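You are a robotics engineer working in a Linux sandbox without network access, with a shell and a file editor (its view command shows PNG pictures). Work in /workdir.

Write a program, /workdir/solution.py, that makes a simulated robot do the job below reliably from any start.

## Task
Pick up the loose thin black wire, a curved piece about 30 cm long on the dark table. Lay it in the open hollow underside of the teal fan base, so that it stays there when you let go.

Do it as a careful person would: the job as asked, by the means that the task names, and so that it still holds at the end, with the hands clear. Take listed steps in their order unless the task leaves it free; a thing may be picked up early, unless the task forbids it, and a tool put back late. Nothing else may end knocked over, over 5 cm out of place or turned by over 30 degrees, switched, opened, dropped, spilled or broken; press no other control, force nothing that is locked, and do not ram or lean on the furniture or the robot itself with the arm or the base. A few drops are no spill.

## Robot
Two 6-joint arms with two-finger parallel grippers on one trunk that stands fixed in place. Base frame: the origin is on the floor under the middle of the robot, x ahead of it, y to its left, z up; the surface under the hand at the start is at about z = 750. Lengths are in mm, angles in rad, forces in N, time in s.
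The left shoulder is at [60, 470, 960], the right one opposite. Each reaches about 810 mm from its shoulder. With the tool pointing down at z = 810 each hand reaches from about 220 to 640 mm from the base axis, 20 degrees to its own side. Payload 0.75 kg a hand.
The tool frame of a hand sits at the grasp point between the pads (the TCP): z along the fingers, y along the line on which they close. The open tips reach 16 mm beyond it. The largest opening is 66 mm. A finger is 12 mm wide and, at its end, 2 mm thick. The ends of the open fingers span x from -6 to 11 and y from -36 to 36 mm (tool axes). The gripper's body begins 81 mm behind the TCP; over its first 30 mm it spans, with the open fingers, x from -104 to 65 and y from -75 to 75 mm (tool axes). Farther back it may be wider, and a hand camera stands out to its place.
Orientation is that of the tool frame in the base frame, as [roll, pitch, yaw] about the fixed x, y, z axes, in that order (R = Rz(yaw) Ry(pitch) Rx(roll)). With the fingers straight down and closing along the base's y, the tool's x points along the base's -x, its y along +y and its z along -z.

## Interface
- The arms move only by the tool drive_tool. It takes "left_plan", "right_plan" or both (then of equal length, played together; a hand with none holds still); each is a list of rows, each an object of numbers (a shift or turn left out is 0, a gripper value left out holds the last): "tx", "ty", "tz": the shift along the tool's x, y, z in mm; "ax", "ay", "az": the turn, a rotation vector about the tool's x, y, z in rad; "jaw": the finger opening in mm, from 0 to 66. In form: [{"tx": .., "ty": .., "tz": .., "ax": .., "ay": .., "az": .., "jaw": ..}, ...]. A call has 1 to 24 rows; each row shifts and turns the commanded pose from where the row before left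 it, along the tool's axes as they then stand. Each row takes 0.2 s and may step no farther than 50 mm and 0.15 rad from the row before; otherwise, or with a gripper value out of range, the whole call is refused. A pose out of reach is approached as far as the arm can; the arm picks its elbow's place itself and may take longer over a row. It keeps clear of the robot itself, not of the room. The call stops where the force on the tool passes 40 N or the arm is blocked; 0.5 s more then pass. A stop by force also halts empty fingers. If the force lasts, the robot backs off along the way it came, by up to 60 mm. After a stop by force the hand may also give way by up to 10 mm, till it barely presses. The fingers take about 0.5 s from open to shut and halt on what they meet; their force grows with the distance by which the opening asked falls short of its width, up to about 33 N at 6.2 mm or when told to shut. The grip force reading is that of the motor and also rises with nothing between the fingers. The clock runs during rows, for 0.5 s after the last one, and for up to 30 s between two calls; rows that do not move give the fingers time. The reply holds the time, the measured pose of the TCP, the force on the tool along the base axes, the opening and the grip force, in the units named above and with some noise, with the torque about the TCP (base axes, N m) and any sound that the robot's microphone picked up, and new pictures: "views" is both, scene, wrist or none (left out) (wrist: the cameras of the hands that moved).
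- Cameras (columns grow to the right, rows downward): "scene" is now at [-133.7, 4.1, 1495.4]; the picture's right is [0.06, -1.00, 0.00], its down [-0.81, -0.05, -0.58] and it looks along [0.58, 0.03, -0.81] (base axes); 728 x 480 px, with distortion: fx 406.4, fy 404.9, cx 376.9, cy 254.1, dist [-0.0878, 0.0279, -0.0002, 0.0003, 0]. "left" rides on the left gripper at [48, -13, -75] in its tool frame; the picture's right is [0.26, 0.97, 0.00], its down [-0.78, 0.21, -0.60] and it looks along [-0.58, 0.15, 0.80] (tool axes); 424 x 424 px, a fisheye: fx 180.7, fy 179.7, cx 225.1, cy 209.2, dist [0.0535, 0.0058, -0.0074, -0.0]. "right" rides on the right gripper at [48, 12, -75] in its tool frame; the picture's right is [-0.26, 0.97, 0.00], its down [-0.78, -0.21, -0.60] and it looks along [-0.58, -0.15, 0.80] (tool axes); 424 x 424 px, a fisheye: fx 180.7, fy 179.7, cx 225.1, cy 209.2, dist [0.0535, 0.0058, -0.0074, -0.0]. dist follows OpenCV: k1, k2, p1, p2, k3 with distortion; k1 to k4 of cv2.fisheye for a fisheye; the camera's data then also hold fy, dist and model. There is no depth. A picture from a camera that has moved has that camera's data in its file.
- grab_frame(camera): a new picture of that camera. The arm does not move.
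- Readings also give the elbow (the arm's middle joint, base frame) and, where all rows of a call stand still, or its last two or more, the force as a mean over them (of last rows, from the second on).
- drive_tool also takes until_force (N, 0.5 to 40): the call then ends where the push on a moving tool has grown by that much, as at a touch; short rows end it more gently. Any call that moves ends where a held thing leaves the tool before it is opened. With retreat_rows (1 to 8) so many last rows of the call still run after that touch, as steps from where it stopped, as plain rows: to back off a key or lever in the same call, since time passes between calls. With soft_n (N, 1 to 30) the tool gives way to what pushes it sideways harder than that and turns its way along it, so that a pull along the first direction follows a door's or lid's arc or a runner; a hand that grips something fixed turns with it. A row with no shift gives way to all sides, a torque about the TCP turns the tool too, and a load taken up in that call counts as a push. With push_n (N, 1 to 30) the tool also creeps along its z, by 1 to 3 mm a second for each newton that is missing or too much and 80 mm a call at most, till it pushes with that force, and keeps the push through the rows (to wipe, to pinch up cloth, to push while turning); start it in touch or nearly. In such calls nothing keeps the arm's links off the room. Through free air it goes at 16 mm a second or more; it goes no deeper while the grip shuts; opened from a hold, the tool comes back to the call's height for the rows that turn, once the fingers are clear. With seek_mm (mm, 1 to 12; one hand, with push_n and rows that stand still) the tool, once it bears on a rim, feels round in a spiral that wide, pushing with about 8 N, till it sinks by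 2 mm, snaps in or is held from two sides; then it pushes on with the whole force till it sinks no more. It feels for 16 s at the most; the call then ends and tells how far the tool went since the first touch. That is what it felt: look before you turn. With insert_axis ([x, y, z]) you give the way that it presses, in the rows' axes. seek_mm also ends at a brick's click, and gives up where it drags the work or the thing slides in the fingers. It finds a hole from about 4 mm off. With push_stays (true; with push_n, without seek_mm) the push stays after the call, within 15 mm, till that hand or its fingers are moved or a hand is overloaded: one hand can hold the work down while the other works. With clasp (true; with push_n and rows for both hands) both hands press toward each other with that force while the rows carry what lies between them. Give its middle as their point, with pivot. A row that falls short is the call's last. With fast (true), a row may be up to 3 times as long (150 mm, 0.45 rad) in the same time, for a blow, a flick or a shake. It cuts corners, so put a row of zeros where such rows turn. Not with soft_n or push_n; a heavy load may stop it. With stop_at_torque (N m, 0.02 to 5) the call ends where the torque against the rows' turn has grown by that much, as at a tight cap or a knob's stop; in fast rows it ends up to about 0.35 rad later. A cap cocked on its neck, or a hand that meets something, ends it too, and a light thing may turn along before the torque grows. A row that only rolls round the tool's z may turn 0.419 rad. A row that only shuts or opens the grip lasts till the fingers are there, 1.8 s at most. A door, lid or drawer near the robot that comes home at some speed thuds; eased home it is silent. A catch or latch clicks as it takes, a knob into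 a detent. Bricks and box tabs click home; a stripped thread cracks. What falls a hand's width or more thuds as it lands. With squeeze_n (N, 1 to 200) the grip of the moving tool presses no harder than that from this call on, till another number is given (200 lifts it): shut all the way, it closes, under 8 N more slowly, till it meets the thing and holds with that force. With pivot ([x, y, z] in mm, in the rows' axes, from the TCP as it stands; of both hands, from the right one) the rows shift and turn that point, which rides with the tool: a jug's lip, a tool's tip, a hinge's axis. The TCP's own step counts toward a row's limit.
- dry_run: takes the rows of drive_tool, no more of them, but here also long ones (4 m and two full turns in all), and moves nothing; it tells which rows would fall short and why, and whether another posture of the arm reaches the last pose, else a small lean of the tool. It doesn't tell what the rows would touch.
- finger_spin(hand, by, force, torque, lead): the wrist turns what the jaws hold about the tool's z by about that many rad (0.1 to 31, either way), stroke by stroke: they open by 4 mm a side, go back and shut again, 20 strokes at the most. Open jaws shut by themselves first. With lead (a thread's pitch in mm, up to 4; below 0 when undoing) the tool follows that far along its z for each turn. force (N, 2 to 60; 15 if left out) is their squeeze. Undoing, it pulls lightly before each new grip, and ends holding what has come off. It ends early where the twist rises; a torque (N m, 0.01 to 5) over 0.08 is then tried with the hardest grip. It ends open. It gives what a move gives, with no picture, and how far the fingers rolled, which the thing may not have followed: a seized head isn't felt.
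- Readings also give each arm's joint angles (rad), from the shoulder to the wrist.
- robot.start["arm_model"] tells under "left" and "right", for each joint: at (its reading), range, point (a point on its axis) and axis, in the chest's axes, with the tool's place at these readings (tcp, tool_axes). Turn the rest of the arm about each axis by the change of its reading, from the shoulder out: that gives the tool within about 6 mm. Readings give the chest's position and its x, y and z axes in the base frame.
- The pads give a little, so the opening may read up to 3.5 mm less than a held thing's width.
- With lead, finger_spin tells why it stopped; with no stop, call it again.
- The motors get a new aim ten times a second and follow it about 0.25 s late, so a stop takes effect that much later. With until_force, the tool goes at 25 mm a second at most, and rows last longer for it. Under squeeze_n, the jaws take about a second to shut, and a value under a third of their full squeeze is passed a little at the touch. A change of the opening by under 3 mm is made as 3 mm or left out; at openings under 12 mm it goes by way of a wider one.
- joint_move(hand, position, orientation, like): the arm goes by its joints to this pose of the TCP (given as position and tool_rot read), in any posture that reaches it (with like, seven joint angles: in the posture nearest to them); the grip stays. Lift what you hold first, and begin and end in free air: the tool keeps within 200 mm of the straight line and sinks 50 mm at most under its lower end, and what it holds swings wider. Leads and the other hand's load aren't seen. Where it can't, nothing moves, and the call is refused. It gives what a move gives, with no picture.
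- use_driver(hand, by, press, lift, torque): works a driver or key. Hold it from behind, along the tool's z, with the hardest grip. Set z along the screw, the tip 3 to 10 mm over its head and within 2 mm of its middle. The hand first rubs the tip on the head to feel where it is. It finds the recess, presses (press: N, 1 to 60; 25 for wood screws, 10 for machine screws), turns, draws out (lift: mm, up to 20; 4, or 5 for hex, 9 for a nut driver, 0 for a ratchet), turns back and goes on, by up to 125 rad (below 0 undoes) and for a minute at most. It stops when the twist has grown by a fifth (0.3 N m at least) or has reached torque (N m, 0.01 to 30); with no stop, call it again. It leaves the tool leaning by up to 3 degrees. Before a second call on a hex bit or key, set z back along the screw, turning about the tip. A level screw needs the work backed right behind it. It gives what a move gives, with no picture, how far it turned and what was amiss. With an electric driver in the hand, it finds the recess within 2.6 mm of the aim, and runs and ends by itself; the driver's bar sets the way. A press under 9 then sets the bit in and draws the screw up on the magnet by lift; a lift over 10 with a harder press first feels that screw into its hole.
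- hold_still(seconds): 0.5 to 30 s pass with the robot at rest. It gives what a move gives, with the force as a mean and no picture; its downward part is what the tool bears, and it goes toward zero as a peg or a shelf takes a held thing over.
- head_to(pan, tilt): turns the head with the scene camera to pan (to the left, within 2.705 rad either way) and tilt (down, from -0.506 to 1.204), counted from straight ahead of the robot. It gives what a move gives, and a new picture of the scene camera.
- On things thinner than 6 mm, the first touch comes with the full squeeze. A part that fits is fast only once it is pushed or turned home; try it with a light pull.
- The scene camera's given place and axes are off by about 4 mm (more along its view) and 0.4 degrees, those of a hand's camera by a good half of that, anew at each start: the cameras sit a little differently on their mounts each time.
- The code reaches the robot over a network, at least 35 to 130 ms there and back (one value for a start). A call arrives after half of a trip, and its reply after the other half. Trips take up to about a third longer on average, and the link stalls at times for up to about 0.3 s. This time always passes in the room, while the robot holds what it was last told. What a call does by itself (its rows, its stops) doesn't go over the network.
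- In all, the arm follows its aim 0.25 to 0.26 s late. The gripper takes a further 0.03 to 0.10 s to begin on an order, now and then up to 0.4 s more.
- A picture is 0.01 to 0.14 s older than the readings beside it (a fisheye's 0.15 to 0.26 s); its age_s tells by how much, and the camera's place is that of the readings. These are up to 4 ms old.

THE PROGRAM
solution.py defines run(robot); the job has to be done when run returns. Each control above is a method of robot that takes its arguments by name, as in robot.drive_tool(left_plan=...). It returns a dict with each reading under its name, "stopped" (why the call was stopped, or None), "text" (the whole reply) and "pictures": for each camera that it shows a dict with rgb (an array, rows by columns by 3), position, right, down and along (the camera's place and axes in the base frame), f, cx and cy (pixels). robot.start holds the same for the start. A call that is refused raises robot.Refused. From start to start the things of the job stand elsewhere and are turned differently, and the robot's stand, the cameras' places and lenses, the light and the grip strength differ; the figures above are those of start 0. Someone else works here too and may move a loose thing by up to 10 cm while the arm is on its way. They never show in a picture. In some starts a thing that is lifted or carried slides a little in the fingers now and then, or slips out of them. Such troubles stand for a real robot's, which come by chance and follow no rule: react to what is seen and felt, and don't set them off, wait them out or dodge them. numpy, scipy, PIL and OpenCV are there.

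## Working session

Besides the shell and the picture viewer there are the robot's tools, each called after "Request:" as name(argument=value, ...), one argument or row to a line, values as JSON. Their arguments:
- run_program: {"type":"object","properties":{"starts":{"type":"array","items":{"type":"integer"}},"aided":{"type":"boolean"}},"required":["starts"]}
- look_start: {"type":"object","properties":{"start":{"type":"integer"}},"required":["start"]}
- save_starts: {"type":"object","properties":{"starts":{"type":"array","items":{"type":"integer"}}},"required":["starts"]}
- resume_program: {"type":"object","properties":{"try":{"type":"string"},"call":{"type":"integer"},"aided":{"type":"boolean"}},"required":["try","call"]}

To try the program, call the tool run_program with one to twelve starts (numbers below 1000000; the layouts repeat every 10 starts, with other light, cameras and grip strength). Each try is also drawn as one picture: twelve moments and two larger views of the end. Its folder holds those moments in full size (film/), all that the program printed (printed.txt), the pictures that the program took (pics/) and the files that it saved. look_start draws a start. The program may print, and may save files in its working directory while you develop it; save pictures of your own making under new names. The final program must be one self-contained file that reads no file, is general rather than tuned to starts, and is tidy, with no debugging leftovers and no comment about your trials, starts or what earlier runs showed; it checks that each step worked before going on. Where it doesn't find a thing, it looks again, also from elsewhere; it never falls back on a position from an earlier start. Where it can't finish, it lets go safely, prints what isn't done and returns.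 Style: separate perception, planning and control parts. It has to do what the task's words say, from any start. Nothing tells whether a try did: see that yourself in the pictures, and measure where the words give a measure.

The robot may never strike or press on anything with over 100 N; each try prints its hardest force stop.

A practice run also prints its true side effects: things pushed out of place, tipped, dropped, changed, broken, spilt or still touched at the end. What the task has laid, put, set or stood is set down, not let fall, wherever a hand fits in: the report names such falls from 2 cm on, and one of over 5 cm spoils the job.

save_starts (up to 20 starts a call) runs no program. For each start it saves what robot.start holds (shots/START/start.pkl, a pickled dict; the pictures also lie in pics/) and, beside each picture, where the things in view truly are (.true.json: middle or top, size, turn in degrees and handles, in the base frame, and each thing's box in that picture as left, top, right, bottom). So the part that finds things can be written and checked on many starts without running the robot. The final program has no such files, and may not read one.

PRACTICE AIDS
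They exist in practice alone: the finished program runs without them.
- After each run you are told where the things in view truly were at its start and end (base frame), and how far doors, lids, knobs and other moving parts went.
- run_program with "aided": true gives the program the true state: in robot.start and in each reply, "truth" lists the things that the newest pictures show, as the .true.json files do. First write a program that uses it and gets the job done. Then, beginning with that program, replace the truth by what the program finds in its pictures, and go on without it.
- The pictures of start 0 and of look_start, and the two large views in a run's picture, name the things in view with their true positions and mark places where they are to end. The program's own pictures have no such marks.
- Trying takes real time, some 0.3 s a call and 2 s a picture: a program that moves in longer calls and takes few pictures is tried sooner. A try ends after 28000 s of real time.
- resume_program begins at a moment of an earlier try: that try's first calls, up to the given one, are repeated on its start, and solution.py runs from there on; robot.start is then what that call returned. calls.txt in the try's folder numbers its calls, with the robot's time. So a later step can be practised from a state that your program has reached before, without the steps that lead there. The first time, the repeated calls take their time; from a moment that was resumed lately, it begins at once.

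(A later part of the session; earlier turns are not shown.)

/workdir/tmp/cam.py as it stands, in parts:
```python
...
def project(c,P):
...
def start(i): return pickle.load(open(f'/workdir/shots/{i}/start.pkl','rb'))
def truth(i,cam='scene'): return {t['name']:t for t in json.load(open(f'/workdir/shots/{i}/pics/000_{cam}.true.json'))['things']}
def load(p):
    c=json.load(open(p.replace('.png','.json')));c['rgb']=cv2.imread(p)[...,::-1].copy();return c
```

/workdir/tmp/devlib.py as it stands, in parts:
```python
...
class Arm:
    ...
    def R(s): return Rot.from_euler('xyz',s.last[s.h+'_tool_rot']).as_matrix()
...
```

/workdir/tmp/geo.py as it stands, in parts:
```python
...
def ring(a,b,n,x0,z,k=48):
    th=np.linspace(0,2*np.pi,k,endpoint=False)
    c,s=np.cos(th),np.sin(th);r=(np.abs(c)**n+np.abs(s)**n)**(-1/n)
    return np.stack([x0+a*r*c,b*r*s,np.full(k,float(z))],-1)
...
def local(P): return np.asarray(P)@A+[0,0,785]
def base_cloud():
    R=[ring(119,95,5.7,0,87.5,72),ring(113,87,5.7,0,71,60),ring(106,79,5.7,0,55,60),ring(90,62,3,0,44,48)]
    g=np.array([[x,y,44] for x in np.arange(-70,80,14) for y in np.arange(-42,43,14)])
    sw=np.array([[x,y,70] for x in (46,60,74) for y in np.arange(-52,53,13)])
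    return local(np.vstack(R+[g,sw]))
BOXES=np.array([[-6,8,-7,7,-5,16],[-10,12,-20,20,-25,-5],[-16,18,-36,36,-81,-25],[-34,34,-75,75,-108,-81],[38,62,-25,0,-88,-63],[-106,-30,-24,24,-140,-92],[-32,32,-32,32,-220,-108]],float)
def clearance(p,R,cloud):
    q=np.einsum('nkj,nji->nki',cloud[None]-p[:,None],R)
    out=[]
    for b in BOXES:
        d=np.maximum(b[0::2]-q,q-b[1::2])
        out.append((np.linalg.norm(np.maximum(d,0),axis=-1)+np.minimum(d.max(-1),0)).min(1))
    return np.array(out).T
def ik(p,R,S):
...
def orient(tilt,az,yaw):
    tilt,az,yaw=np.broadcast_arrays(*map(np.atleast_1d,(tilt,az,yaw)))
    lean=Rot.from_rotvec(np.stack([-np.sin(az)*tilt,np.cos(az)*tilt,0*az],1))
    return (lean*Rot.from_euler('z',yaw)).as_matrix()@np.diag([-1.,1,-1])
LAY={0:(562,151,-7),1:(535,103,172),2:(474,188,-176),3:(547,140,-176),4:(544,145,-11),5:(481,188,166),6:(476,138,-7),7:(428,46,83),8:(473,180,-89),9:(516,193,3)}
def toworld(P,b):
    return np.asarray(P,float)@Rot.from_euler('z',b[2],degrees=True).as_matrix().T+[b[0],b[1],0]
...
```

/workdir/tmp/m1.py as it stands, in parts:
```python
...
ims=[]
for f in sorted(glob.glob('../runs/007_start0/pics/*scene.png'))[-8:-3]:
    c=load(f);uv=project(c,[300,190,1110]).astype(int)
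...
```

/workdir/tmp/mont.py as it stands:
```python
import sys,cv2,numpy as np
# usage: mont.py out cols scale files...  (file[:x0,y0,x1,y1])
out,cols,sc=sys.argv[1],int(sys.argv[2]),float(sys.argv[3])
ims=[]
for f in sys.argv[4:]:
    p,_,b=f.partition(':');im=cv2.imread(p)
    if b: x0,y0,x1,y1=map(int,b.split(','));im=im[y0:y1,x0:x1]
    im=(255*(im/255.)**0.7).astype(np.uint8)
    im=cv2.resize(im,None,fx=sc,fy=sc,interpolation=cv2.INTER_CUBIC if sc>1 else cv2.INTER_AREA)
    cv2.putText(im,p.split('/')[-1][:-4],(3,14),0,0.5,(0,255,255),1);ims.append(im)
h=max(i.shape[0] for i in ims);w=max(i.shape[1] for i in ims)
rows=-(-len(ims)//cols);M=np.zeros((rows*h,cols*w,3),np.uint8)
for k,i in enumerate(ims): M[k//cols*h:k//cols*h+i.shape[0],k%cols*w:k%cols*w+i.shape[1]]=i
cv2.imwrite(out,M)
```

```bash
cd /workdir; ls runs/008_start3/pics | grep left.png | tr '\n' ' ';  python3 tmp/mont.py tmp/m1.png 4 1 runs/008_start3/pics/{011,013,014,019}_left.png runs/008_start0/pics/{011,013,014,019}_left.png 2>&1 | tail -1; grep -h "^(" runs/008_start0/printed.txt | cut -c1-80
```

```text
000_left.png 014_left.png 015_left.png 016_left.png 017_left.png 018_left.png 022_left.png TypeError: unsupported operand type(s) for /: 'NoneType' and 'float'
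(75, 25, 822) [ 20 120 345] [19. 35. 18. 16. 22. 76. 30.] [-4.200e-01  1.090e+00
(60, 10, 860) [40 90  0] [42. 44. 20. 13. 16. 70. 37.] [-3.1000e-01  1.0700e+00 
(50, 0, 900) [40 90  0] [65. 59. 40. 27. 32. 92. 60.] [-3.3000e-01  9.8000e-01  
(50, 0, 960) [50 90  0] [ 71.  66.  57.  59.  81. 123.  99.] [-2.8000e-01  9.200
(50, 0, 1090) [ 60 105   0] [166. 161. 154. 147. 186. 217. 195.] [-2.8000e-01  6
```

```bash
cd /workdir; python3 tmp/mont.py tmp/m1.png 4 1 runs/008_start3/pics/{015,017,018,022}_left.png runs/008_start0/pics/{015,017,018,022}_left.png 2>&1 | tail -1
```

```text
TypeError: unsupported operand type(s) for /: 'NoneType' and 'float'
```

View /workdir/tmp/m1.png

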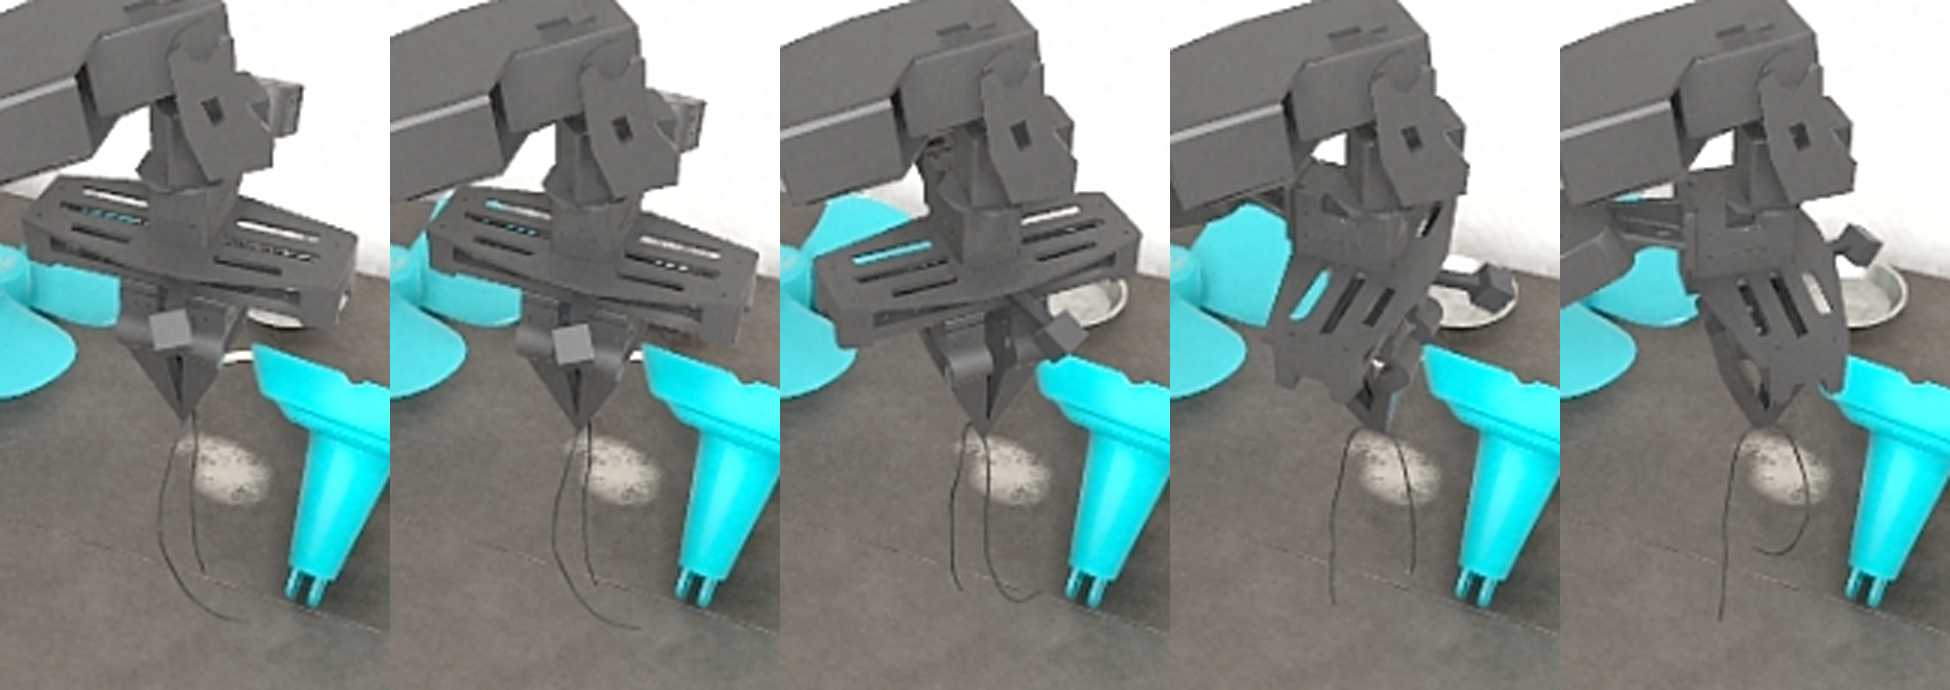

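```bash
cd /workdir; python3 tmp/mont.py tmp/m1.png 4 1 $(ls runs/008_start3/pics/*left.png | sed -n '3p;5,7p') $(ls runs/008_start0/pics/*left.png | sed -n '3p;5,7p') || rm tmp/m1.png
```

```text
(no output)
```

View /workdir/tmp/m1.png

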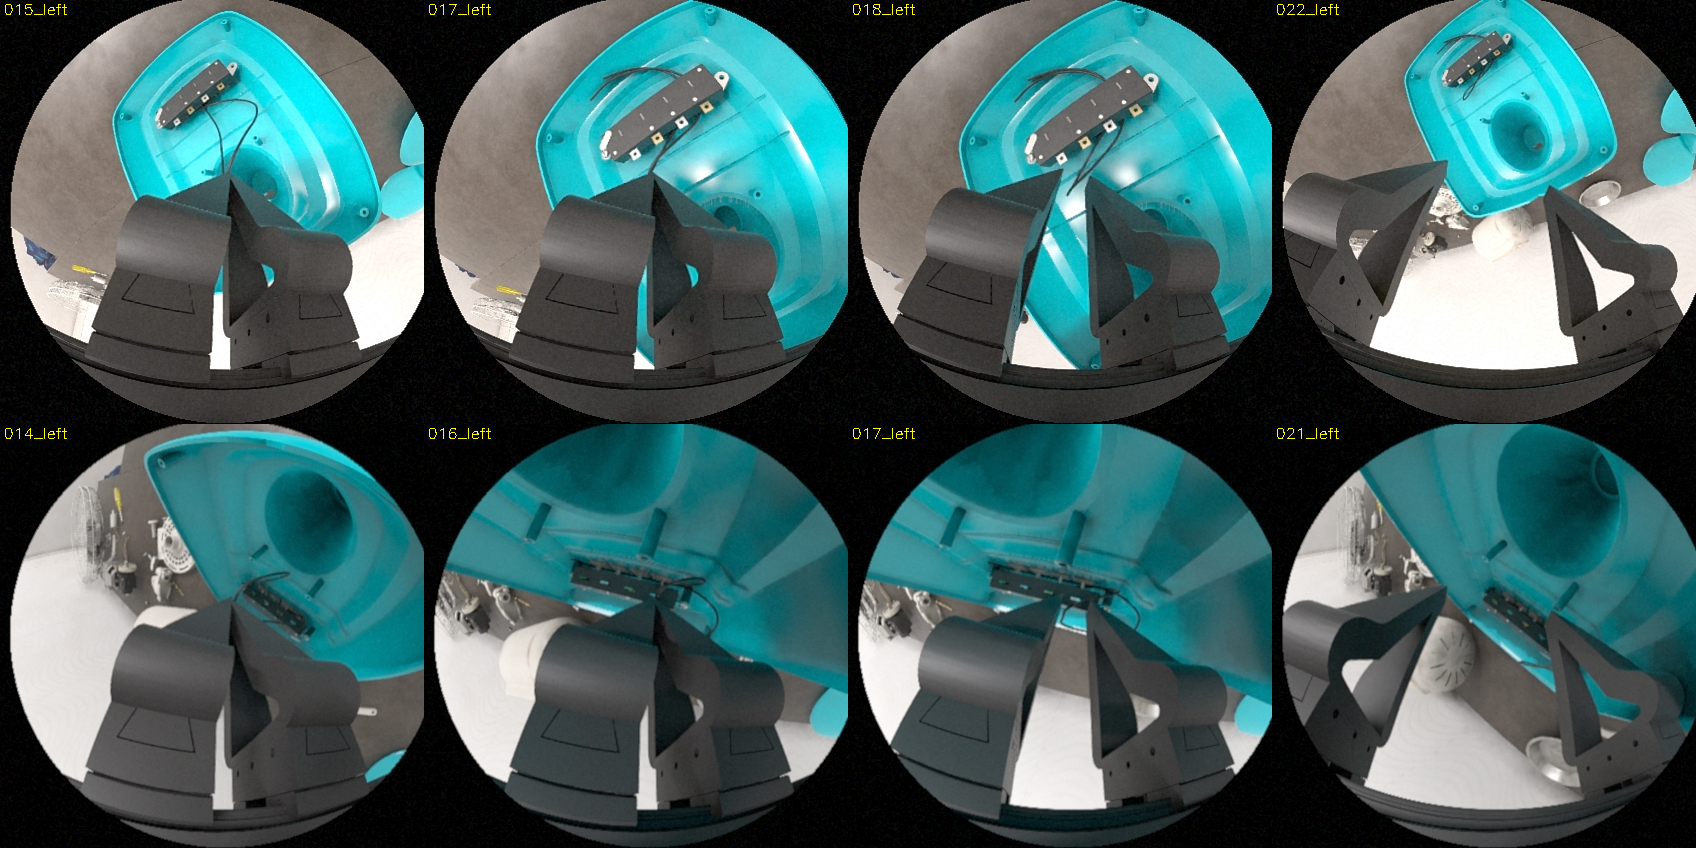

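```bash
cd /workdir/tmp; cat > wr.py <<'E'
from cam import *
from geo import *
from scipy import ndimage as ni
from scipy.optimize import least_squares
import glob,sys
def teal(rgb):
    r,g,b=[rgb[...,k].astype(float) for k in range(3)]
    return (np.minimum(g,b)-r)/(np.minimum(g,b)+20)
MOUNT=np.array([48,-13,-75.]);AX=np.array([[.2552,.9669,0],[-.7765,.2049,-.5958],[-.5761,.1521,.8031]])
def toolof(c):
    C=np.array([c['right'],c['down'],c['along']]);R=C.T@AX
    U,_,V=np.linalg.svd(R);R=U@V
    return np.array(c['position'])-R@MOUNT,R
def moved(c,p,x):
    Q=Rot.from_rotvec(x[3:]/100).as_matrix();d=dict(c)
    d['position']=p+Q@(np.array(c['position'])-p)+x[:3]
    for k in('right','down','along'): d[k]=Q@np.array(c[k])
    return d
ims=[]
for run,lay in (('008_start3',3),('008_start0',0),('004_start3',3)):
  for f in sorted(glob.glob(f'../runs/{run}/pics/*left.png'))[:4]:
    c=load(f);p,R=toolof(c);T=ni.gaussian_filter(teal(c['rgb']),.7)
    rim=toworld(local(ring(119,95,5.7,0,87.5,160)),LAY[lay]);x=np.zeros(6)
    for rad in (25,15,8,5,4):
        uv=project(moved(c,p,x),rim);t=np.roll(uv,-1,0)-np.roll(uv,1,0);n=np.stack([t[:,1],-t[:,0]],1);n/=np.linalg.norm(n,axis=1,keepdims=True)
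        if ((uv-uv.mean(0))*n).sum()<0:n=-n
        s=np.arange(-rad,rad+.1,.5);q=uv[:,None]+s[None,:,None]*n[:,None]
        v=ni.map_coordinates(T,[q[...,1],q[...,0]],order=1,cval=0)
        g=v[:,:-4]-v[:,4:];k=g.argmax(1);e=uv+s[k+2][:,None]*n
        ok=(g.max(1)>.25)&(np.hypot(e[:,0]-c['cx'],e[:,1]-c['cy'])<205)&(e[:,1]>2)&(e[:,1]<165+0.1*np.abs(e[:,0]-230))
        r=least_squares(lambda x:np.r_[((project(moved(c,p,x),rim[ok])-e[ok])*n[ok]).sum(1),x/10],x,loss='cauchy',f_scale=rad/5);x=r.x
    print(run,f[-12:],ok.sum(),np.round(p),'dp',np.round(x[:3],1),'drot deg',np.round(np.degrees(x[3:]/100),1),np.round(np.median(np.abs(r.fun)),2))
    im=c['rgb'].copy()
    for a in project(c,rim): cv2.circle(im,tuple(a.astype(int)),1,(255,255,0),-1)
    for a in project(moved(c,p,x),rim): cv2.circle(im,tuple(a.astype(int)),1,(255,0,0),-1)
    ims.append(im[:280])
cv2.imwrite('m1.png',np.vstack([np.hstack(ims[i:i+4]) for i in range(0,12,4)])[...,::-1])
E
python3 wr.py
```

```text
008_start3 000_left.png 65 [ 304.  289. 1160.] dp [ 2.   0.3 -0.9] drot deg [ 1.5  0.3 -1.8] 0.46
008_start3 014_left.png 95 [497. 136. 984.] dp [ 7.2  2.7 -0.6] drot deg [ 1.8  1.4 -2.2] 0.46
008_start3 015_left.png 91 [494. 140. 911.] dp [4.4 3.4 1.6] drot deg [ 0.5  0.9 -2.3] 0.46
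008_start3 016_left.png 75 [488. 124. 882.] dp [2.4 3.9 1.2] drot deg [ 1.7  0.7 -2.3] 0.46
008_start0 000_left.png 0 [ 375.  379. 1081.] dp [0. 0. 0.] drot deg [0. 0. 0.] 0.0
008_start0 013_left.png 66 [615. 157. 974.] dp [17.7  9.7  3.5] drot deg [-1.   3.5 -6.2] 0.62
008_start0 014_left.png 56 [612. 155. 913.] dp [ -1.9   1.2 -11.4] drot deg [-7.2  2.8 -0.5] 0.34
008_start0 015_left.png 32 [621. 161. 875.] dp [-1.6  0.9 -1.8] drot deg [ 1.6  0.2 -1.1] 0.24
004_start3 000_left.png 65 [ 304.  289. 1160.] dp [ 2.   0.3 -0.9] drot deg [ 1.5  0.3 -1.8] 0.46
004_start3 006_left.png 45 [304. 216. 908.] dp [-2.   3.5 17.3] drot deg [ 1.9 -0.6 -4.8] 0.56
004_start3 009_left.png 22 [303. 216. 814.] dp [3.9 1.6 1.3] drot deg [ 1.8 -1.5 -0.4] 0.37
004_start3 010_left.png 13 [303. 216. 781.] dp [2.6 0.5 3.9] drot deg [ 6.6 -2.2 -1.6] 0.63
```

View /workdir/tmp/m1.png

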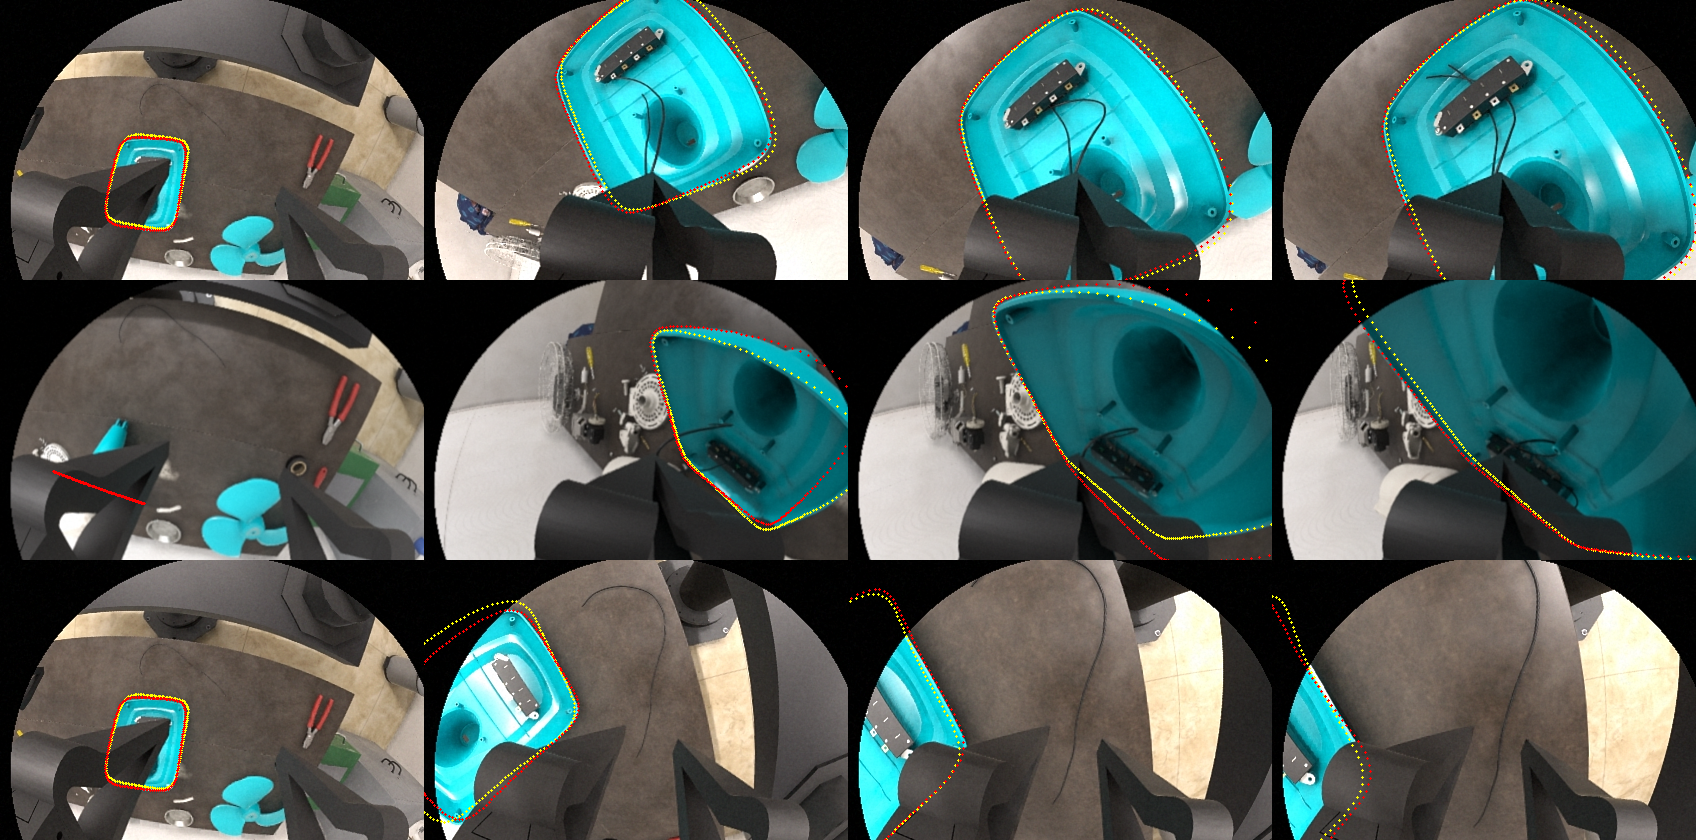

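```bash
cd /workdir/tmp; cat > rimfit.py <<'E'
exec(open('wr.py').read().split('ims=[]')[0])
def barrel(a,b,n,kx,ky,z,k=160):
    P=ring(1,1,n,0,z,k);x,y=P[:,0].copy(),P[:,1].copy()
    P[:,0]=a*x*(1-kx*y*y);P[:,1]=b*y*(1-ky*x*x);return P
fs=sorted(glob.glob('../runs/008_start3/pics/*left.png'));fs=[fs[i] for i in (1,2,3,6)]
C=[load(f) for f in fs];X=np.zeros((4,6));q=np.array([119,95,10,.05,.08]);
for rad in (20,10,6,4,3):
    E=[]
    for c,x in zip(C,X):
        p,R=toolof(c);T=ni.gaussian_filter(teal(c['rgb']),.7)
        rim=toworld(local(barrel(*q,87.5)),LAY[3])
        uv=project(moved(c,p,x),rim);t=np.roll(uv,-1,0)-np.roll(uv,1,0);n=np.stack([t[:,1],-t[:,0]],1);n/=np.linalg.norm(n,axis=1,keepdims=True)
        if ((uv-uv.mean(0))*n).sum()<0:n=-n
        s=np.arange(-rad,rad+.1,.25);qq=uv[:,None]+s[None,:,None]*n[:,None]
        v=ni.map_coordinates(T,[qq[...,1],qq[...,0]],order=1,cval=0)
        g=v[:,:-6]-v[:,6:];k=g.argmax(1);e=uv+s[k+3][:,None]*n
        ok=(g.max(1)>.2)&(np.hypot(e[:,0]-c['cx'],e[:,1]-c['cy'])<205)&(e[:,1]>2)&((e[:,1]<165)|(e[:,0]>360))
        E.append((c,p,e,n,ok))
    def res(w):
        rim=toworld(local(barrel(119,*w[:4],87.5)),LAY[3]);o=[]
        for (c,p,e,n,ok),x in zip(E,w[4:].reshape(-1,6)): o+=[((project(moved(c,p,x),rim[ok])-e[ok])*n[ok]).sum(1),x/10]
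        return np.concatenate(o)
    r=least_squares(res,np.r_[q[1:],X.ravel()],loss='cauchy',f_scale=rad/5,x_scale=np.r_[1,1,.01,.01,np.ones(24)]);q[1:]=r.x[:4];X=r.x[4:].reshape(-1,6)
    print(np.round(q,3),np.median(np.abs(r.fun)))
print(np.round(X,1))
ims=[]
for f in sorted(glob.glob('../runs/007_start0/pics/*scene.png'))[2:6]:
    c=load(f);p,R=toolof(load(f.replace('scene','left')));uv=project(c,[300,190,1150]).astype(int);o=uv-[70,70]
    im=c['rgb'][o[1]:o[1]+130,o[0]:o[0]+130];im=cv2.resize((255*(im/255.)**.7).astype(np.uint8),None,fx=3.6,fy=3.6,interpolation=cv2.INTER_CUBIC)
    for b,col in zip(BOXES[:6],[(255,0,0),(0,255,0),(255,255,0),(255,0,255),(255,128,0),(0,0,255)]):
        V=np.array([[b[i],b[2+j],b[4+k]] for i in(0,1) for j in(0,1) for k in(0,1)]);U=((project(c,V@R.T+p)-o+.5)*3.6).astype(int)
        for i in range(8):
            for m in(1,2,4):
                if i&m==0: cv2.line(im,tuple(U[i]),tuple(U[i|m]),col,1)
    ims.append(im)
cv2.imwrite('m1.png',np.hstack(ims)[...,::-1])
E
python3 rimfit.py
```

```text
[1.1900e+02 9.5065e+01 9.0360e+00 7.4000e-02 7.2000e-02] 0.21632801676799218
[1.1900e+02 9.5911e+01 1.1845e+01 6.9000e-02 7.9000e-02] 0.17401251602203133
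[1.1900e+02 9.5977e+01 1.2571e+01 7.2000e-02 8.2000e-02] 0.20778719657033998
[1.1900e+02 9.5930e+01 1.2091e+01 7.0000e-02 8.0000e-02] 0.20616504308286174
[1.1900e+02 9.5968e+01 1.2732e+01 7.2000e-02 8.3000e-02] 0.18627358288807438
[[ 1.6  2.2 -1.6  3.6  0.  -4.2]
 [ 2.6  2.8  1.7  1.7  0.1 -4.6]
 [ 2.2  4.5  1.1  3.   0.6 -4.4]
 [ 0.8  2.9 -5.5  3.2 -0.2 -4.3]]
```

View /workdir/tmp/m1.png

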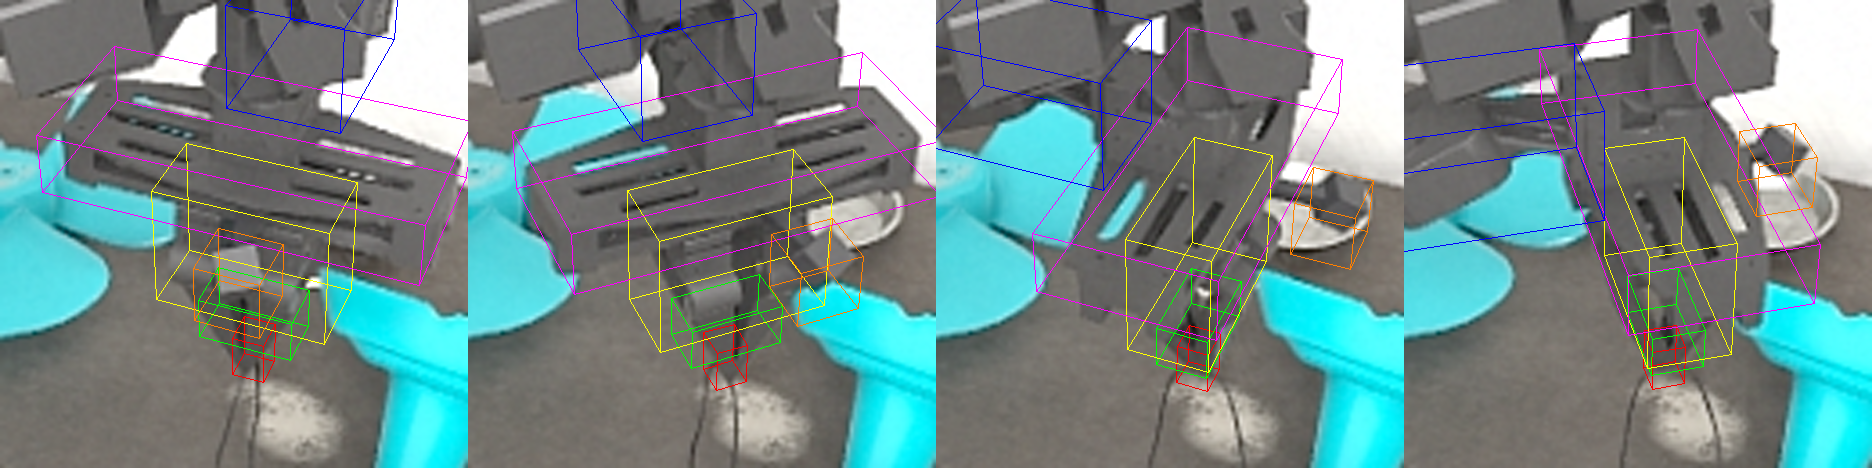

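```bash
cd /workdir/tmp; python3 - <<'E'
import re
s=open('geo.py').read()
s=s.replace("def base_cloud():\n    R=[ring(119,95,5.7,0,87.5,72),ring(113,87,5.7,0,71,60),ring(106,79,5.7,0,55,60),ring(90,62,3,0,44,48)]",
"def barrel(a,b,z,k):\n    P=ring(1,1,12,0,z,k);x,y=P[:,0].copy(),P[:,1].copy()\n    P[:,0]=a*x*(1-.07*y*y);P[:,1]=b*y*(1-.08*x*x);return P\ndef base_cloud():\n    R=[barrel(119,95,87.5,96),barrel(113,87,71,48),barrel(106,79,55,48),ring(90,62,3,0,44,32)]")
s=re.sub(r"BOXES=.*\n","BOXES=np.array([[-6,8,-6,6,0,16],[-10,12,-18,18,-22,0],[-16,18,-34,34,-81,-22],[-26,26,-75,75,-108,-76],[-34,34,-40,40,-108,-81],[30,65,-26,0,-92,-68],[-106,-30,-24,24,-140,-86],[-32,32,-32,32,-220,-108]],float)\n",s)
open('geo.py','w').write(s)
E
cat > opt1.py <<'E'
from geo import *
np.set_printoptions(suppress=True,linewidth=200)
S=np.array([60,470,960.]);rng=np.random.default_rng(0)
for k in (0,):
  b=LAY[k];cl=toworld(base_cloud(),b)[::1]
  for Dm in (597,585):
   for z,vm in ((825,45),(845,45),(865,45)):
    for y0 in (0,90,180,270):
        def f(X):
            R=orient(np.hypot(X[:,2],X[:,3]),np.arctan2(X[:,3],X[:,2]),X[:,4]);tip=np.c_[X[:,:2],np.full(len(X),z)]
            p=toworld(tip,b)-16*R[:,:,2];q=ik(p,R,S);c=clearance(p,R,cl)
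            pen=np.maximum(q[:,6]-Dm,0)+300*np.maximum(q[:,1]-1.17,0)+100*np.maximum(np.abs(q[:,5])-2.9,0)+100*np.maximum(.3-q[:,4],0)
            return (c+[8,4,2,0,0,0,0,0]).min(1)-3*pen,c,q
        lo=np.array([50,-vm,-1.3,-1.3,np.radians(y0-45)]);hi=np.array([115,vm,1.3,1.3,np.radians(y0+45)])
        X=rng.uniform(lo,hi,(600,5))
        for it in range(12):
            s=f(X)[0];E=X[np.argsort(-s)[:25]];X=np.clip(np.vstack([E,rng.multivariate_normal(E.mean(0),np.cov(E.T)*2,125)]),lo,hi)
        s,c,q=f(X[:1]);x=X[0]
        print(k,Dm,z,'uv',np.round(x[:2]),'tilt,az,yaw',np.round(np.degrees([np.hypot(x[2],x[3]),np.arctan2(x[3],x[2]),x[4]])),'s',np.round(s),np.round(c[0]),np.round(q[0,1:6],1))
E
time python3 opt1.py
```

```text
0 597 825 uv [115.   9.] tilt,az,yaw [ 30. 142. -21.] s [30.] [31. 34. 43. 33. 30. 30. 95. 39.] [ 1.1  0.6 -0.1  1.  -0. ]
0 597 825 uv [108. -17.] tilt,az,yaw [ 32. 131.  71.] s [21.] [28. 25. 37. 21. 37. 64. 28. 41.] [ 1.1  0.5 -0.2  1.  -1.6]
0 597 825 uv [50. 43.] tilt,az,yaw [ 91. 141. 139.] s [2.] [ 6. -2.  0. 33. 32. 13. 73. 56.] [ 0.9  1.7 -2.8  1.1 -0.1]
0 597 825 uv [112.  -5.] tilt,az,yaw [ 30. 143. 310.] s [26.] [28. 29. 43. 26. 41. 26. 84. 31.] [ 1.1  0.5 -0.1  1.   0.4]
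0 597 845 uv [115. -20.] tilt,az,yaw [ 37. 126. -27.] s [40.] [ 46.  49.  56.  43.  45.  40. 110.  47.] [ 1.1  0.6 -0.4  0.9  0.2]
0 597 845 uv [114. -36.] tilt,az,yaw [ 36. 133.  46.] s [28.] [45. 45. 52. 28. 37. 49. 74. 37.] [ 1.1  0.5 -0.2  0.9 -1.2]
0 597 845 uv [103.  45.] tilt,az,yaw [ 50. 100. 144.] s [26.] [40. 31. 24. 31. 26. 82. 26. 48.] [ 1.2  0.6 -0.9  1.2 -2.5]
0 597 845 uv [113. -42.] tilt,az,yaw [ 52. 109. 296.] s [28.] [43. 45. 52. 28. 45. 28. 83. 29.] [ 1.2  0.6 -0.8  0.9  1.1]
0 597 865 uv [115. -41.] tilt,az,yaw [ 50. 112. -34.] s [44.] [ 62.  63.  65.  44.  47.  44. 111.  49.] [ 1.1  0.6 -0.8  0.9  0.5]
0 597 865 uv [107.  43.] tilt,az,yaw [ 50. 101. 133.] s [34.] [57. 50. 45. 35. 35. 97. 34. 57.] [ 1.1  0.5 -0.9  1.2 -2.3]
0 597 865 uv [98. 44.] tilt,az,yaw [ 55.  96. 140.] s [36.] [49. 40. 34. 37. 36. 91. 36. 59.] [ 1.1  0.6 -1.   1.2 -2.4]
0 597 865 uv [114. -28.] tilt,az,yaw [ 44. 114. 315.] s [35.] [ 62.  68.  69.  35.  46.  35. 109.  50.] [ 1.1  0.6 -0.6  1.   0.6]
0 585 825 uv [112.  19.] tilt,az,yaw [ 30. 157. -16.] s [23.] [29. 32. 38. 25. 25. 23. 89. 32.] [ 1.   0.7  0.   0.9 -0.2]
0 585 825 uv [114.  10.] tilt,az,yaw [ 32. 148.  80.] s [17.] [32. 26. 37. 17. 26. 77. 21. 32.] [ 1.   0.7 -0.1  0.8 -1.8]
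0 585 825 uv [50. 44.] tilt,az,yaw [ 91. 141. 138.] s [2.] [ 6. -2.  0. 33. 32. 14. 73. 56.] [ 0.9  1.7 -2.8  1.1 -0.1]
0 585 825 uv [103.  -6.] tilt,az,yaw [ 31. 149. 315.] s [16.] [22. 28. 36. 17. 31. 16. 72. 17.] [ 1.   0.7 -0.   0.8  0.3]
0 585 845 uv [115.  -9.] tilt,az,yaw [ 37. 133. -23.] s [37.] [ 46.  49.  55.  38.  38.  37. 103.  42.] [ 1.   0.7 -0.3  0.8  0.1]
0 585 845 uv [114. -36.] tilt,az,yaw [ 43. 124.  64.] s [24.] [47. 42. 44. 24. 38. 64. 37. 36.] [ 1.   0.7 -0.5  0.8 -1.3]
0 585 845 uv [109.  45.] tilt,az,yaw [ 52. 106. 145.] s [20.] [44. 32. 25. 26. 20. 80. 20. 40.] [ 1.1  0.8 -0.9  1.  -2.4]
0 585 845 uv [115. -44.] tilt,az,yaw [ 51. 116. 307.] s [24.] [44. 46. 53. 24. 45. 25. 82. 24.] [ 1.1  0.7 -0.8  0.8  1. ]
0 585 865 uv [112. -44.] tilt,az,yaw [ 50. 116. -31.] s [38.] [ 60.  62.  63.  39.  41.  38. 104.  42.] [ 1.   0.7 -0.8  0.8  0.5]
0 585 865 uv [101.  45.] tilt,az,yaw [ 48. 106. 135.] s [29.] [53. 46. 40. 29. 29. 92. 30. 50.] [ 1.   0.8 -0.8  1.1 -2.3]
0 585 865 uv [107.  45.] tilt,az,yaw [ 69. 102. 149.] s [27.] [51. 36. 27. 30. 27. 82. 30. 52.] [ 1.1  0.8 -1.3  1.1 -2.2]
0 585 865 uv [115. -22.] tilt,az,yaw [ 47. 118. 315.] s [28.] [ 62.  67.  66.  28.  40.  29. 101.  42.] [ 1.   0.7 -0.7  0.8  0.7]
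real	0m8.272s
user	0m8.333s
sys	0m0.116s
```

```bash
mkdir -p /workdir/src; cd /workdir/src; cat > a_head.py <<'E'
"""Pick up the loose black wire and lay it in the hollow underside of the teal fan base.

The file has four parts: shapes, perception, planning and control.
Lengths are in mm and angles in rad, in the robot's base frame unless said otherwise.
"""
from collections import namedtuple

import cv2
import numpy as np
from scipy import ndimage, sparse
from scipy.optimize import least_squares
from scipy.sparse import csgraph
from scipy.spatial import cKDTree
from scipy.spatial.transform import Rotation

# ======================================================================================
# Shapes
# ======================================================================================

TABLE_Z = 750.0
WIRE_LENGTH = 330.0
TIP = 16.0                   # how far the fingertips reach beyond the TCP
UP = np.array([0.0, 0.0, 1.0])

# The fan base rests on the end of its neck and on the low wall of its tray. Its own axes:
# X runs down the slope of the tray, Y across it, Z out of the hollow.
BASE_TILT = np.radians(44.0)
BASE_MIDDLE_Z = TABLE_Z + 35.0
RIM_Z = 87.5
FLOOR_Z = 44.0


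def unit(v):
    return v / (np.linalg.norm(v, axis=-1, keepdims=True) + 1e-12)


def outline(half_x, half_y, z, count, x=0.0, squareness=2.0, bulge=0.0):
    """A closed curve at height z: an ellipse, or a rounded rectangle with bulging sides."""
    angle = np.linspace(0.0, 2.0 * np.pi, count, endpoint=False)
    c, s = np.cos(angle), np.sin(angle)
    r = (np.abs(c) ** squareness + np.abs(s) ** squareness) ** (-1.0 / squareness)
    c, s = c * r, s * r
    return np.column_stack([x + half_x * c * (1.0 - bulge * s * s),
                            half_y * s * (1.0 - bulge * c * c), np.full(count, z)])


def grid(xs, ys, zs):
    return np.stack(np.meshgrid(xs, ys, zs, indexing="ij"), -1).reshape(-1, 3).astype(float)


RIM = outline(119, 95, RIM_Z, 96, squareness=12, bulge=0.075)
TRAY = np.vstack([RIM, outline(114, 87, 71, 48, squareness=10, bulge=0.075),
                  outline(107, 78, 55, 48, squareness=8, bulge=0.06),
                  outline(92, 61, FLOOR_Z, 32, squareness=2.6)])
NECK = np.vstack([outline(44, 35, 40, 20, x=-46), outline(33, 27, -12, 16, x=-44),
                  outline(22, 19, -64, 16, x=-42), outline(8, 11, -84, 8, x=-40)])
SWITCH = grid([46, 60, 74], np.linspace(-52, 52, 9), [70])
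FLOOR = grid(np.linspace(-70, 70, 9), np.linspace(-42, 42, 6), [FLOOR_Z])
BASE_SURFACE = np.vstack([TRAY, NECK, SWITCH, FLOOR])


class Base(namedtuple("Base", "x y yaw")):
    """Where the fan base lies. Its hollow faces upward and toward yaw."""

    def place(self, points):
        """From the fan base's own axes to the base frame."""
        turn = Rotation.from_euler("yz", [BASE_TILT, self.yaw]).as_matrix()
        return np.asarray(points, float) @ turn.T + [self.x, self.y, BASE_MIDDLE_Z]

    def local(self, points):
        """From the base frame to the fan base's own axes."""
        turn = Rotation.from_euler("yz", [BASE_TILT, self.yaw]).as_matrix()
        return (np.asarray(points, float) - [self.x, self.y, BASE_MIDDLE_Z]) @ turn

    def spot(self, ahead, left, height):
        """The point so far ahead of its middle, to its left, and above the table."""
        c, s = np.cos(self.yaw), np.sin(self.yaw)
        return np.array([self.x + c * ahead - s * left, self.y + s * ahead + c * left,
                         TABLE_Z + height])


E
cat > b_percept.py <<'E'
# ======================================================================================
# Perception
# ======================================================================================

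class View:
    """One picture with the pose and the lens of its camera."""

    def __init__(self, picture):
        self.rgb = np.asarray(picture["rgb"], np.float32)
        self.position = np.array(picture["position"], float)
        self.axes = np.array([picture["right"], picture["down"], picture["along"]], float)
        self.focal = np.array([picture["f"], picture.get("fy", picture["f"])], float)
        self.centre = np.array([picture["cx"], picture["cy"]], float)
        self.dist = np.concatenate([np.asarray(picture.get("dist", []), float), np.zeros(5)])
        self.fisheye = picture.get("model") == "fisheye"
        self.clear = np.ones(self.rgb.shape[:2], np.uint8)     # 0 where the room is hidden
        if self.fisheye:
            self.clear[:] = 0
            cv2.circle(self.clear, tuple(int(c) for c in self.centre), int(1.13 * self.focal[0]), 1, -1)
        red, green, blue = cv2.split(cv2.GaussianBlur(self.rgb, (0, 0), 0.7))
        cyan = np.minimum(green, blue)
        self.teal = (cyan - red) / (cyan + 20.0)

    def project(self, points):
        x, y, z = np.moveaxis((np.asarray(points, float) - self.position) @ self.axes.T, -1, 0)
        k = self.dist
        if self.fisheye:
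            r = np.hypot(x, y) + 1e-9
            angle = np.minimum(np.arctan2(r, z), 1.7)
            a2 = angle * angle
            scale = angle * (1 + a2 * (k[0] + a2 * (k[1] + a2 * (k[2] + a2 * k[3])))) / r
            u, v = x * scale, y * scale
        else:
            a, b = x / np.maximum(z, 1.0), y / np.maximum(z, 1.0)
            r2 = np.minimum(a * a + b * b, 2.5)
            gain = 1 + r2 * (k[0] + r2 * (k[1] + r2 * k[4]))
            u = a * gain + 2 * k[2] * a * b + k[3] * (r2 + 2 * a * a)
            v = b * gain + k[2] * (r2 + 2 * b * b) + 2 * k[3] * a * b
        return np.stack([u, v], -1) * self.focal + self.centre

    def on_level(self, pixel, z):
        """The point at height z that shows at this pixel."""
        ray = np.append((pixel - self.centre) / self.focal, 1.0) @ self.axes
        guess = self.position + ray * (z - self.position[2]) / min(ray[2], -0.05)
        fit = least_squares(lambda xy: self.project([*xy, z]) - pixel, guess[:2])
        return np.append(fit.x, z)

    @staticmethod
    def sample(image, pixels):
        return ndimage.map_coordinates(image, [pixels[..., 1], pixels[..., 0]], order=1)

    def shows(self, points):
        return self.sample(self.clear.astype(np.float32), self.project(points)) > 0.99

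    def hide(self, corners):
        """Mark what lies behind a convex body as hidden."""
        corners = np.asarray(corners, float)
        share = np.linspace(0.0, 1.0, 5)[:, None, None, None]
        pixels = self.project(share * corners[:, None] + (1 - share) * corners).reshape(-1, 2)
        cv2.fillConvexPoly(self.clear, cv2.convexHull(np.clip(pixels, -4000, 4000).astype(np.int32)), 0)

    def moved(self, pivot, shift, turn):
        """The same picture with the camera turned about pivot and then shifted."""
        other = object.__new__(View)
        other.__dict__.update(self.__dict__)
        other.position = pivot + turn @ (self.position - pivot) + shift
        other.axes = self.axes @ turn.T
        return other


# ---- The fan base --------------------------------------------------------------------

TEAL = 0.25


def base_contour(view, base, spacing=6.0):
    """Points on the fan base's outline as this camera sees it, and their outward normals
    in the picture. Tray and neck each show as a convex figure."""
    eye = base.local(view.position)
    ahead = unit(np.array([0.0, 0.0, 50.0]) - eye)
    side = unit(np.cross(ahead, [0.3, 1.0, 0.2]))
    frame = np.array([side, np.cross(ahead, side), ahead])

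    def flat(points):
        seen = (points - eye) @ frame.T
        return seen[:, :2] / np.maximum(seen[:, 2:], 5.0)

    hulls = [part[cv2.convexHull(flat(part).astype(np.float32) * 1000, returnPoints=False)[:, 0]]
             for part in (TRAY, NECK)]
    points, normals = [], []
    for hull, other in (hulls, hulls[::-1]):
        closed = np.vstack([hull, hull[:1]])
        loop = resample(closed, spacing)[:-1]
        fence = flat(other)
        edges = np.roll(fence, -1, 0) - fence
        offsets = flat(loop)[:, None] - fence
        sides = edges[:, 0] * offsets[..., 1] - edges[:, 1] * offsets[..., 0]
        free = (sides > 0).any(1) & (sides < 0).any(1)
        pixels = view.project(base.place(loop))
        along = unit(np.roll(pixels, -1, 0) - np.roll(pixels, 1, 0))
        normal = np.column_stack([along[:, 1], -along[:, 0]])
        normal *= np.sign(np.sum((pixels - pixels.mean(0)) * normal))
        points.append(loop[free])
        normals.append(normal[free])
    return np.vstack(points), np.vstack(normals)


def resample(line, spacing):
    """Evenly spaced points along a polyline, both ends included."""
    arc = np.concatenate([[0.0], np.cumsum(np.linalg.norm(np.diff(line, axis=0), axis=1))])
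    at = np.linspace(0.0, arc[-1], max(2, int(round(arc[-1] / spacing)) + 1))
    return np.column_stack([np.interp(at, arc, column) for column in line.T])


def fit_contour(posed, start, prior, reaches):
    """Move the fan base's outline onto the teal edges of a picture.

    posed(x) gives the view and the base for the unknowns x, and prior holds the weights that
    keep each of them near zero. Returns x, the share of the outline that is in view, and the
    share of that which lies on an edge."""
    x = np.array(start, float)
    for reach in reaches:
        view, base = posed(x)
        points, normals = base_contour(view, base)
        pixels = view.project(base.place(points))
        steps = np.arange(-reach - 1.5, reach + 1.6, 0.5)
        lines = pixels[:, None] + steps[:, None] * normals[:, None]
        # Teal is weighed by brightness, so that a blurred edge is found at its middle.
        cover = view.sample(np.maximum(view.teal, 0.0) * (view.rgb[..., 1] + 20.0), lines)
        teal = view.sample(view.teal, lines)
        drop = np.where((teal[:, :-6] > TEAL) & (teal[:, 6:] < 0.75 * teal[:, :-6]),
                        cover[:, :-6] - cover[:, 6:], 0.0)
        edges = lines[np.arange(len(lines)), drop.argmax(1) + 3]
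        in_view = view.shows(base.place(points))
        found = in_view & (drop.max(1) > 0) & (view.sample(view.clear.astype(np.float32), edges) > 0.99)
        if found.sum() < 12:
            return x, in_view.mean(), 0.0

        def misfit(trial):
            trial_view, trial_base = posed(trial)
            offsets = trial_view.project(trial_base.place(points[found])) - edges[found]
            return np.concatenate([np.sum(offsets * normals[found], 1), trial * prior])

        fit = least_squares(misfit, x, loss="soft_l1", f_scale=reach / 6.0, max_nfev=8)
        x = fit.x
    tolerance = 2.5 if view.fisheye else 1.2
    return x, in_view.mean(), np.sum(np.abs(fit.fun[:found.sum()]) < tolerance) / in_view.sum()


def track_base(view, base):
    """Refine a guess of the fan base's pose in a picture of the head camera.
    Returns the pose and the share of its outline that the picture confirms."""
    def posed(x):
        return (view.moved(view.position, x[3] * view.axes[2], np.eye(3)),
                Base(base.x + x[0], base.y + x[1], base.yaw + x[2] / 100.0))

    x, in_view, match = fit_contour(posed, np.zeros(4), np.array([0, 0, 0, 0.3]), (10, 6, 3, 2))
    return posed(x)[1], match if in_view > 0.45 else 0.0


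def silhouette(view, base):
    mask = np.zeros(view.clear.shape, np.uint8)
    for part in (TRAY, NECK):
        pixels = np.clip(view.project(base.place(part)), -4000, 4000)
        cv2.fillConvexPoly(mask, cv2.convexHull(np.round(pixels).astype(np.int32)), 1)
    return mask


def find_base(view):
    """The fan base in a picture of the head camera, or None. Other teal things are told
    from it by their outline."""
    labels, count = ndimage.label(ndimage.binary_fill_holes(view.teal > TEAL))
    best, best_match = None, 0.7
    for label in 1 + np.flatnonzero(np.bincount(labels.ravel(), minlength=count + 1)[1:] > 900):
        blob = labels == label
        rows, columns = np.nonzero(blob)
        pixels = np.column_stack([columns, rows]).astype(np.float32)
        anchors = [pixels.mean(0)]
        if len(pixels) > 5000:      # it may be two things that overlap in the picture
            spread = np.linalg.svd(pixels - anchors[0], full_matrices=False)[2][0]
            half = (pixels - anchors[0]) @ spread > 0
            anchors += [pixels[half].mean(0), pixels[~half].mean(0)]
        for anchor in anchors:
            middle = view.on_level(anchor, BASE_MIDDLE_Z + 40.0)
            guesses = []
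            for yaw in np.radians(np.arange(0, 360, 12)):
                guess = Base(middle[0], middle[1], yaw)
                moments = cv2.moments(silhouette(view, guess))
                if moments["m00"] == 0:
                    continue
                shown = np.array([moments["m10"], moments["m01"]]) / moments["m00"]
                guess = Base(*(2 * middle - view.on_level(shown, middle[2]))[:2], yaw)
                mask = silhouette(view, guess) > 0
                guesses.append((np.sum(mask & blob) / np.sum((mask & (view.clear > 0)) | blob), guess))
            for _, guess in sorted(guesses, reverse=True)[:4]:
                base, match = track_base(view, guess)
                if match > best_match:
                    best, best_match = base, match
            if best_match > 0.9:
                return best
    return best


E
cat > ../tmp/t_base.py <<'E'
import time,os
from cam import start,truth
exec(open('../src/a_head.py').read()+open('../src/b_percept.py').read())
E=[]
for i in sorted(int(i) for i in os.listdir('../shots')):
    s=start(i);v=View(s['pictures']['scene']);t=truth(i)['fan base']
    for h in ('left','right'):
        p=np.array(s[h+'_position']);v.hide(p+grid([-20,20],[-62,62],[-25,85]));v.hide(p+grid([-75,110],[-90,90],[60,220]))
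    t0=time.process_time();b=find_base(v);dt=time.process_time()-t0
    if b is None: print(i,'none',track_base(v,Base(*t['centre'][:2],np.radians(t['yaw'])))[1]);continue
    e=[b.x-t['centre'][0],b.y-t['centre'][1],(np.degrees(b.yaw)-t['yaw']+180)%360-180];E.append(e)
    print(i,np.round(e,1),round(track_base(v,b)[1],2),round(dt,1),end=' | ')
print(np.mean(E,0),np.std(E,0))
E
cd ../tmp; OMP_NUM_THREADS=1 OPENBLAS_NUM_THREADS=1 python3 t_base.py
```

```text
0 [6.1 5.  0.1] 0.77 0.4 | 1 [-0.3  2.2  0.9] 1.0 0.2 | 2 [ 6.8 -7.2  0.1] 1.0 0.2 | 3 [7.2 1.6 0.3] 1.0 0.4 | 4 none 0.0
5 [2.8 2.4 0.7] 1.0 0.2 | 6 [ 0.5  8.5 -0.6] 0.9 0.2 | 7 [-10.    1.7  -0.5] 0.95 0.2 | 8 [6.6 9.8 1.5] 0.96 0.2 | 9 none 0.6989247311827957
10 [ 1.6  2.  -0.4] 0.78 0.2 | 11 [-6.6 -1.5  0.5] 1.0 0.2 | 12 [ 8.3 10.9 -0.8] 0.99 0.2 | 13 [-3.6  0.1 -0.4] 1.0 0.2 | 14 [ 4.   6.8 -0.5] 0.75 0.2 | 15 [-0.2  0.2  0.4] 1.0 0.2 | 16 [ 4.6  4.7 -0. ] 0.85 0.4 | 17 [ 0.6 -3.   0.1] 0.94 0.4 | 18 [15.4  4.6  0.7] 0.96 0.2 | 19 [ 7.5 13.7 -0.5] 0.72 0.2 | 20 [-3.7 -2.4  0.2] 0.78 0.2 | 21 [-2.   7.6  0.6] 1.0 0.2 | 22 [-3.2  1.6 -0.9] 1.0 0.2 | 23 [-3.4  1.3  0.2] 1.0 0.2 | 24 [11.1  4.1  0.6] 0.78 0.2 | 25 [-1.9  2.3  0.2] 1.0 0.2 | 26 [ 8.3  1.1 -0.5] 0.85 0.2 | 27 [ 2.2 -2.   0.8] 0.94 0.4 | 28 [-2.4  5.   0.8] 0.94 0.2 | 29 none 0.6936936936936937
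30 none 0.0
34 [6.6 1.1 0.5] 0.8 0.2 | 36 [-8.8 -5.2 -0.5] 0.88 0.2 | 37 [-9.9 -7.5  0.8] 0.93 0.2 | 38 [-8.7  3.7  1.5] 0.96 0.2 | 39 [ 5.9 -5.1 -0.4] 0.71 0.4 | 47 [-6.3 -1.5 -0.1] 0.94 0.2 | 48 [5.2 9.2 0.9] 0.91 0.4 | 57 [ 5.5 -3.1  0.5] 0.96 0.2 | 58 [ 3.2 -0.2  0.7] 0.97 0.2 | [1.3560365  2.01511289 0.21258165] [6.16057467 4.91067504 0.59953707]
```

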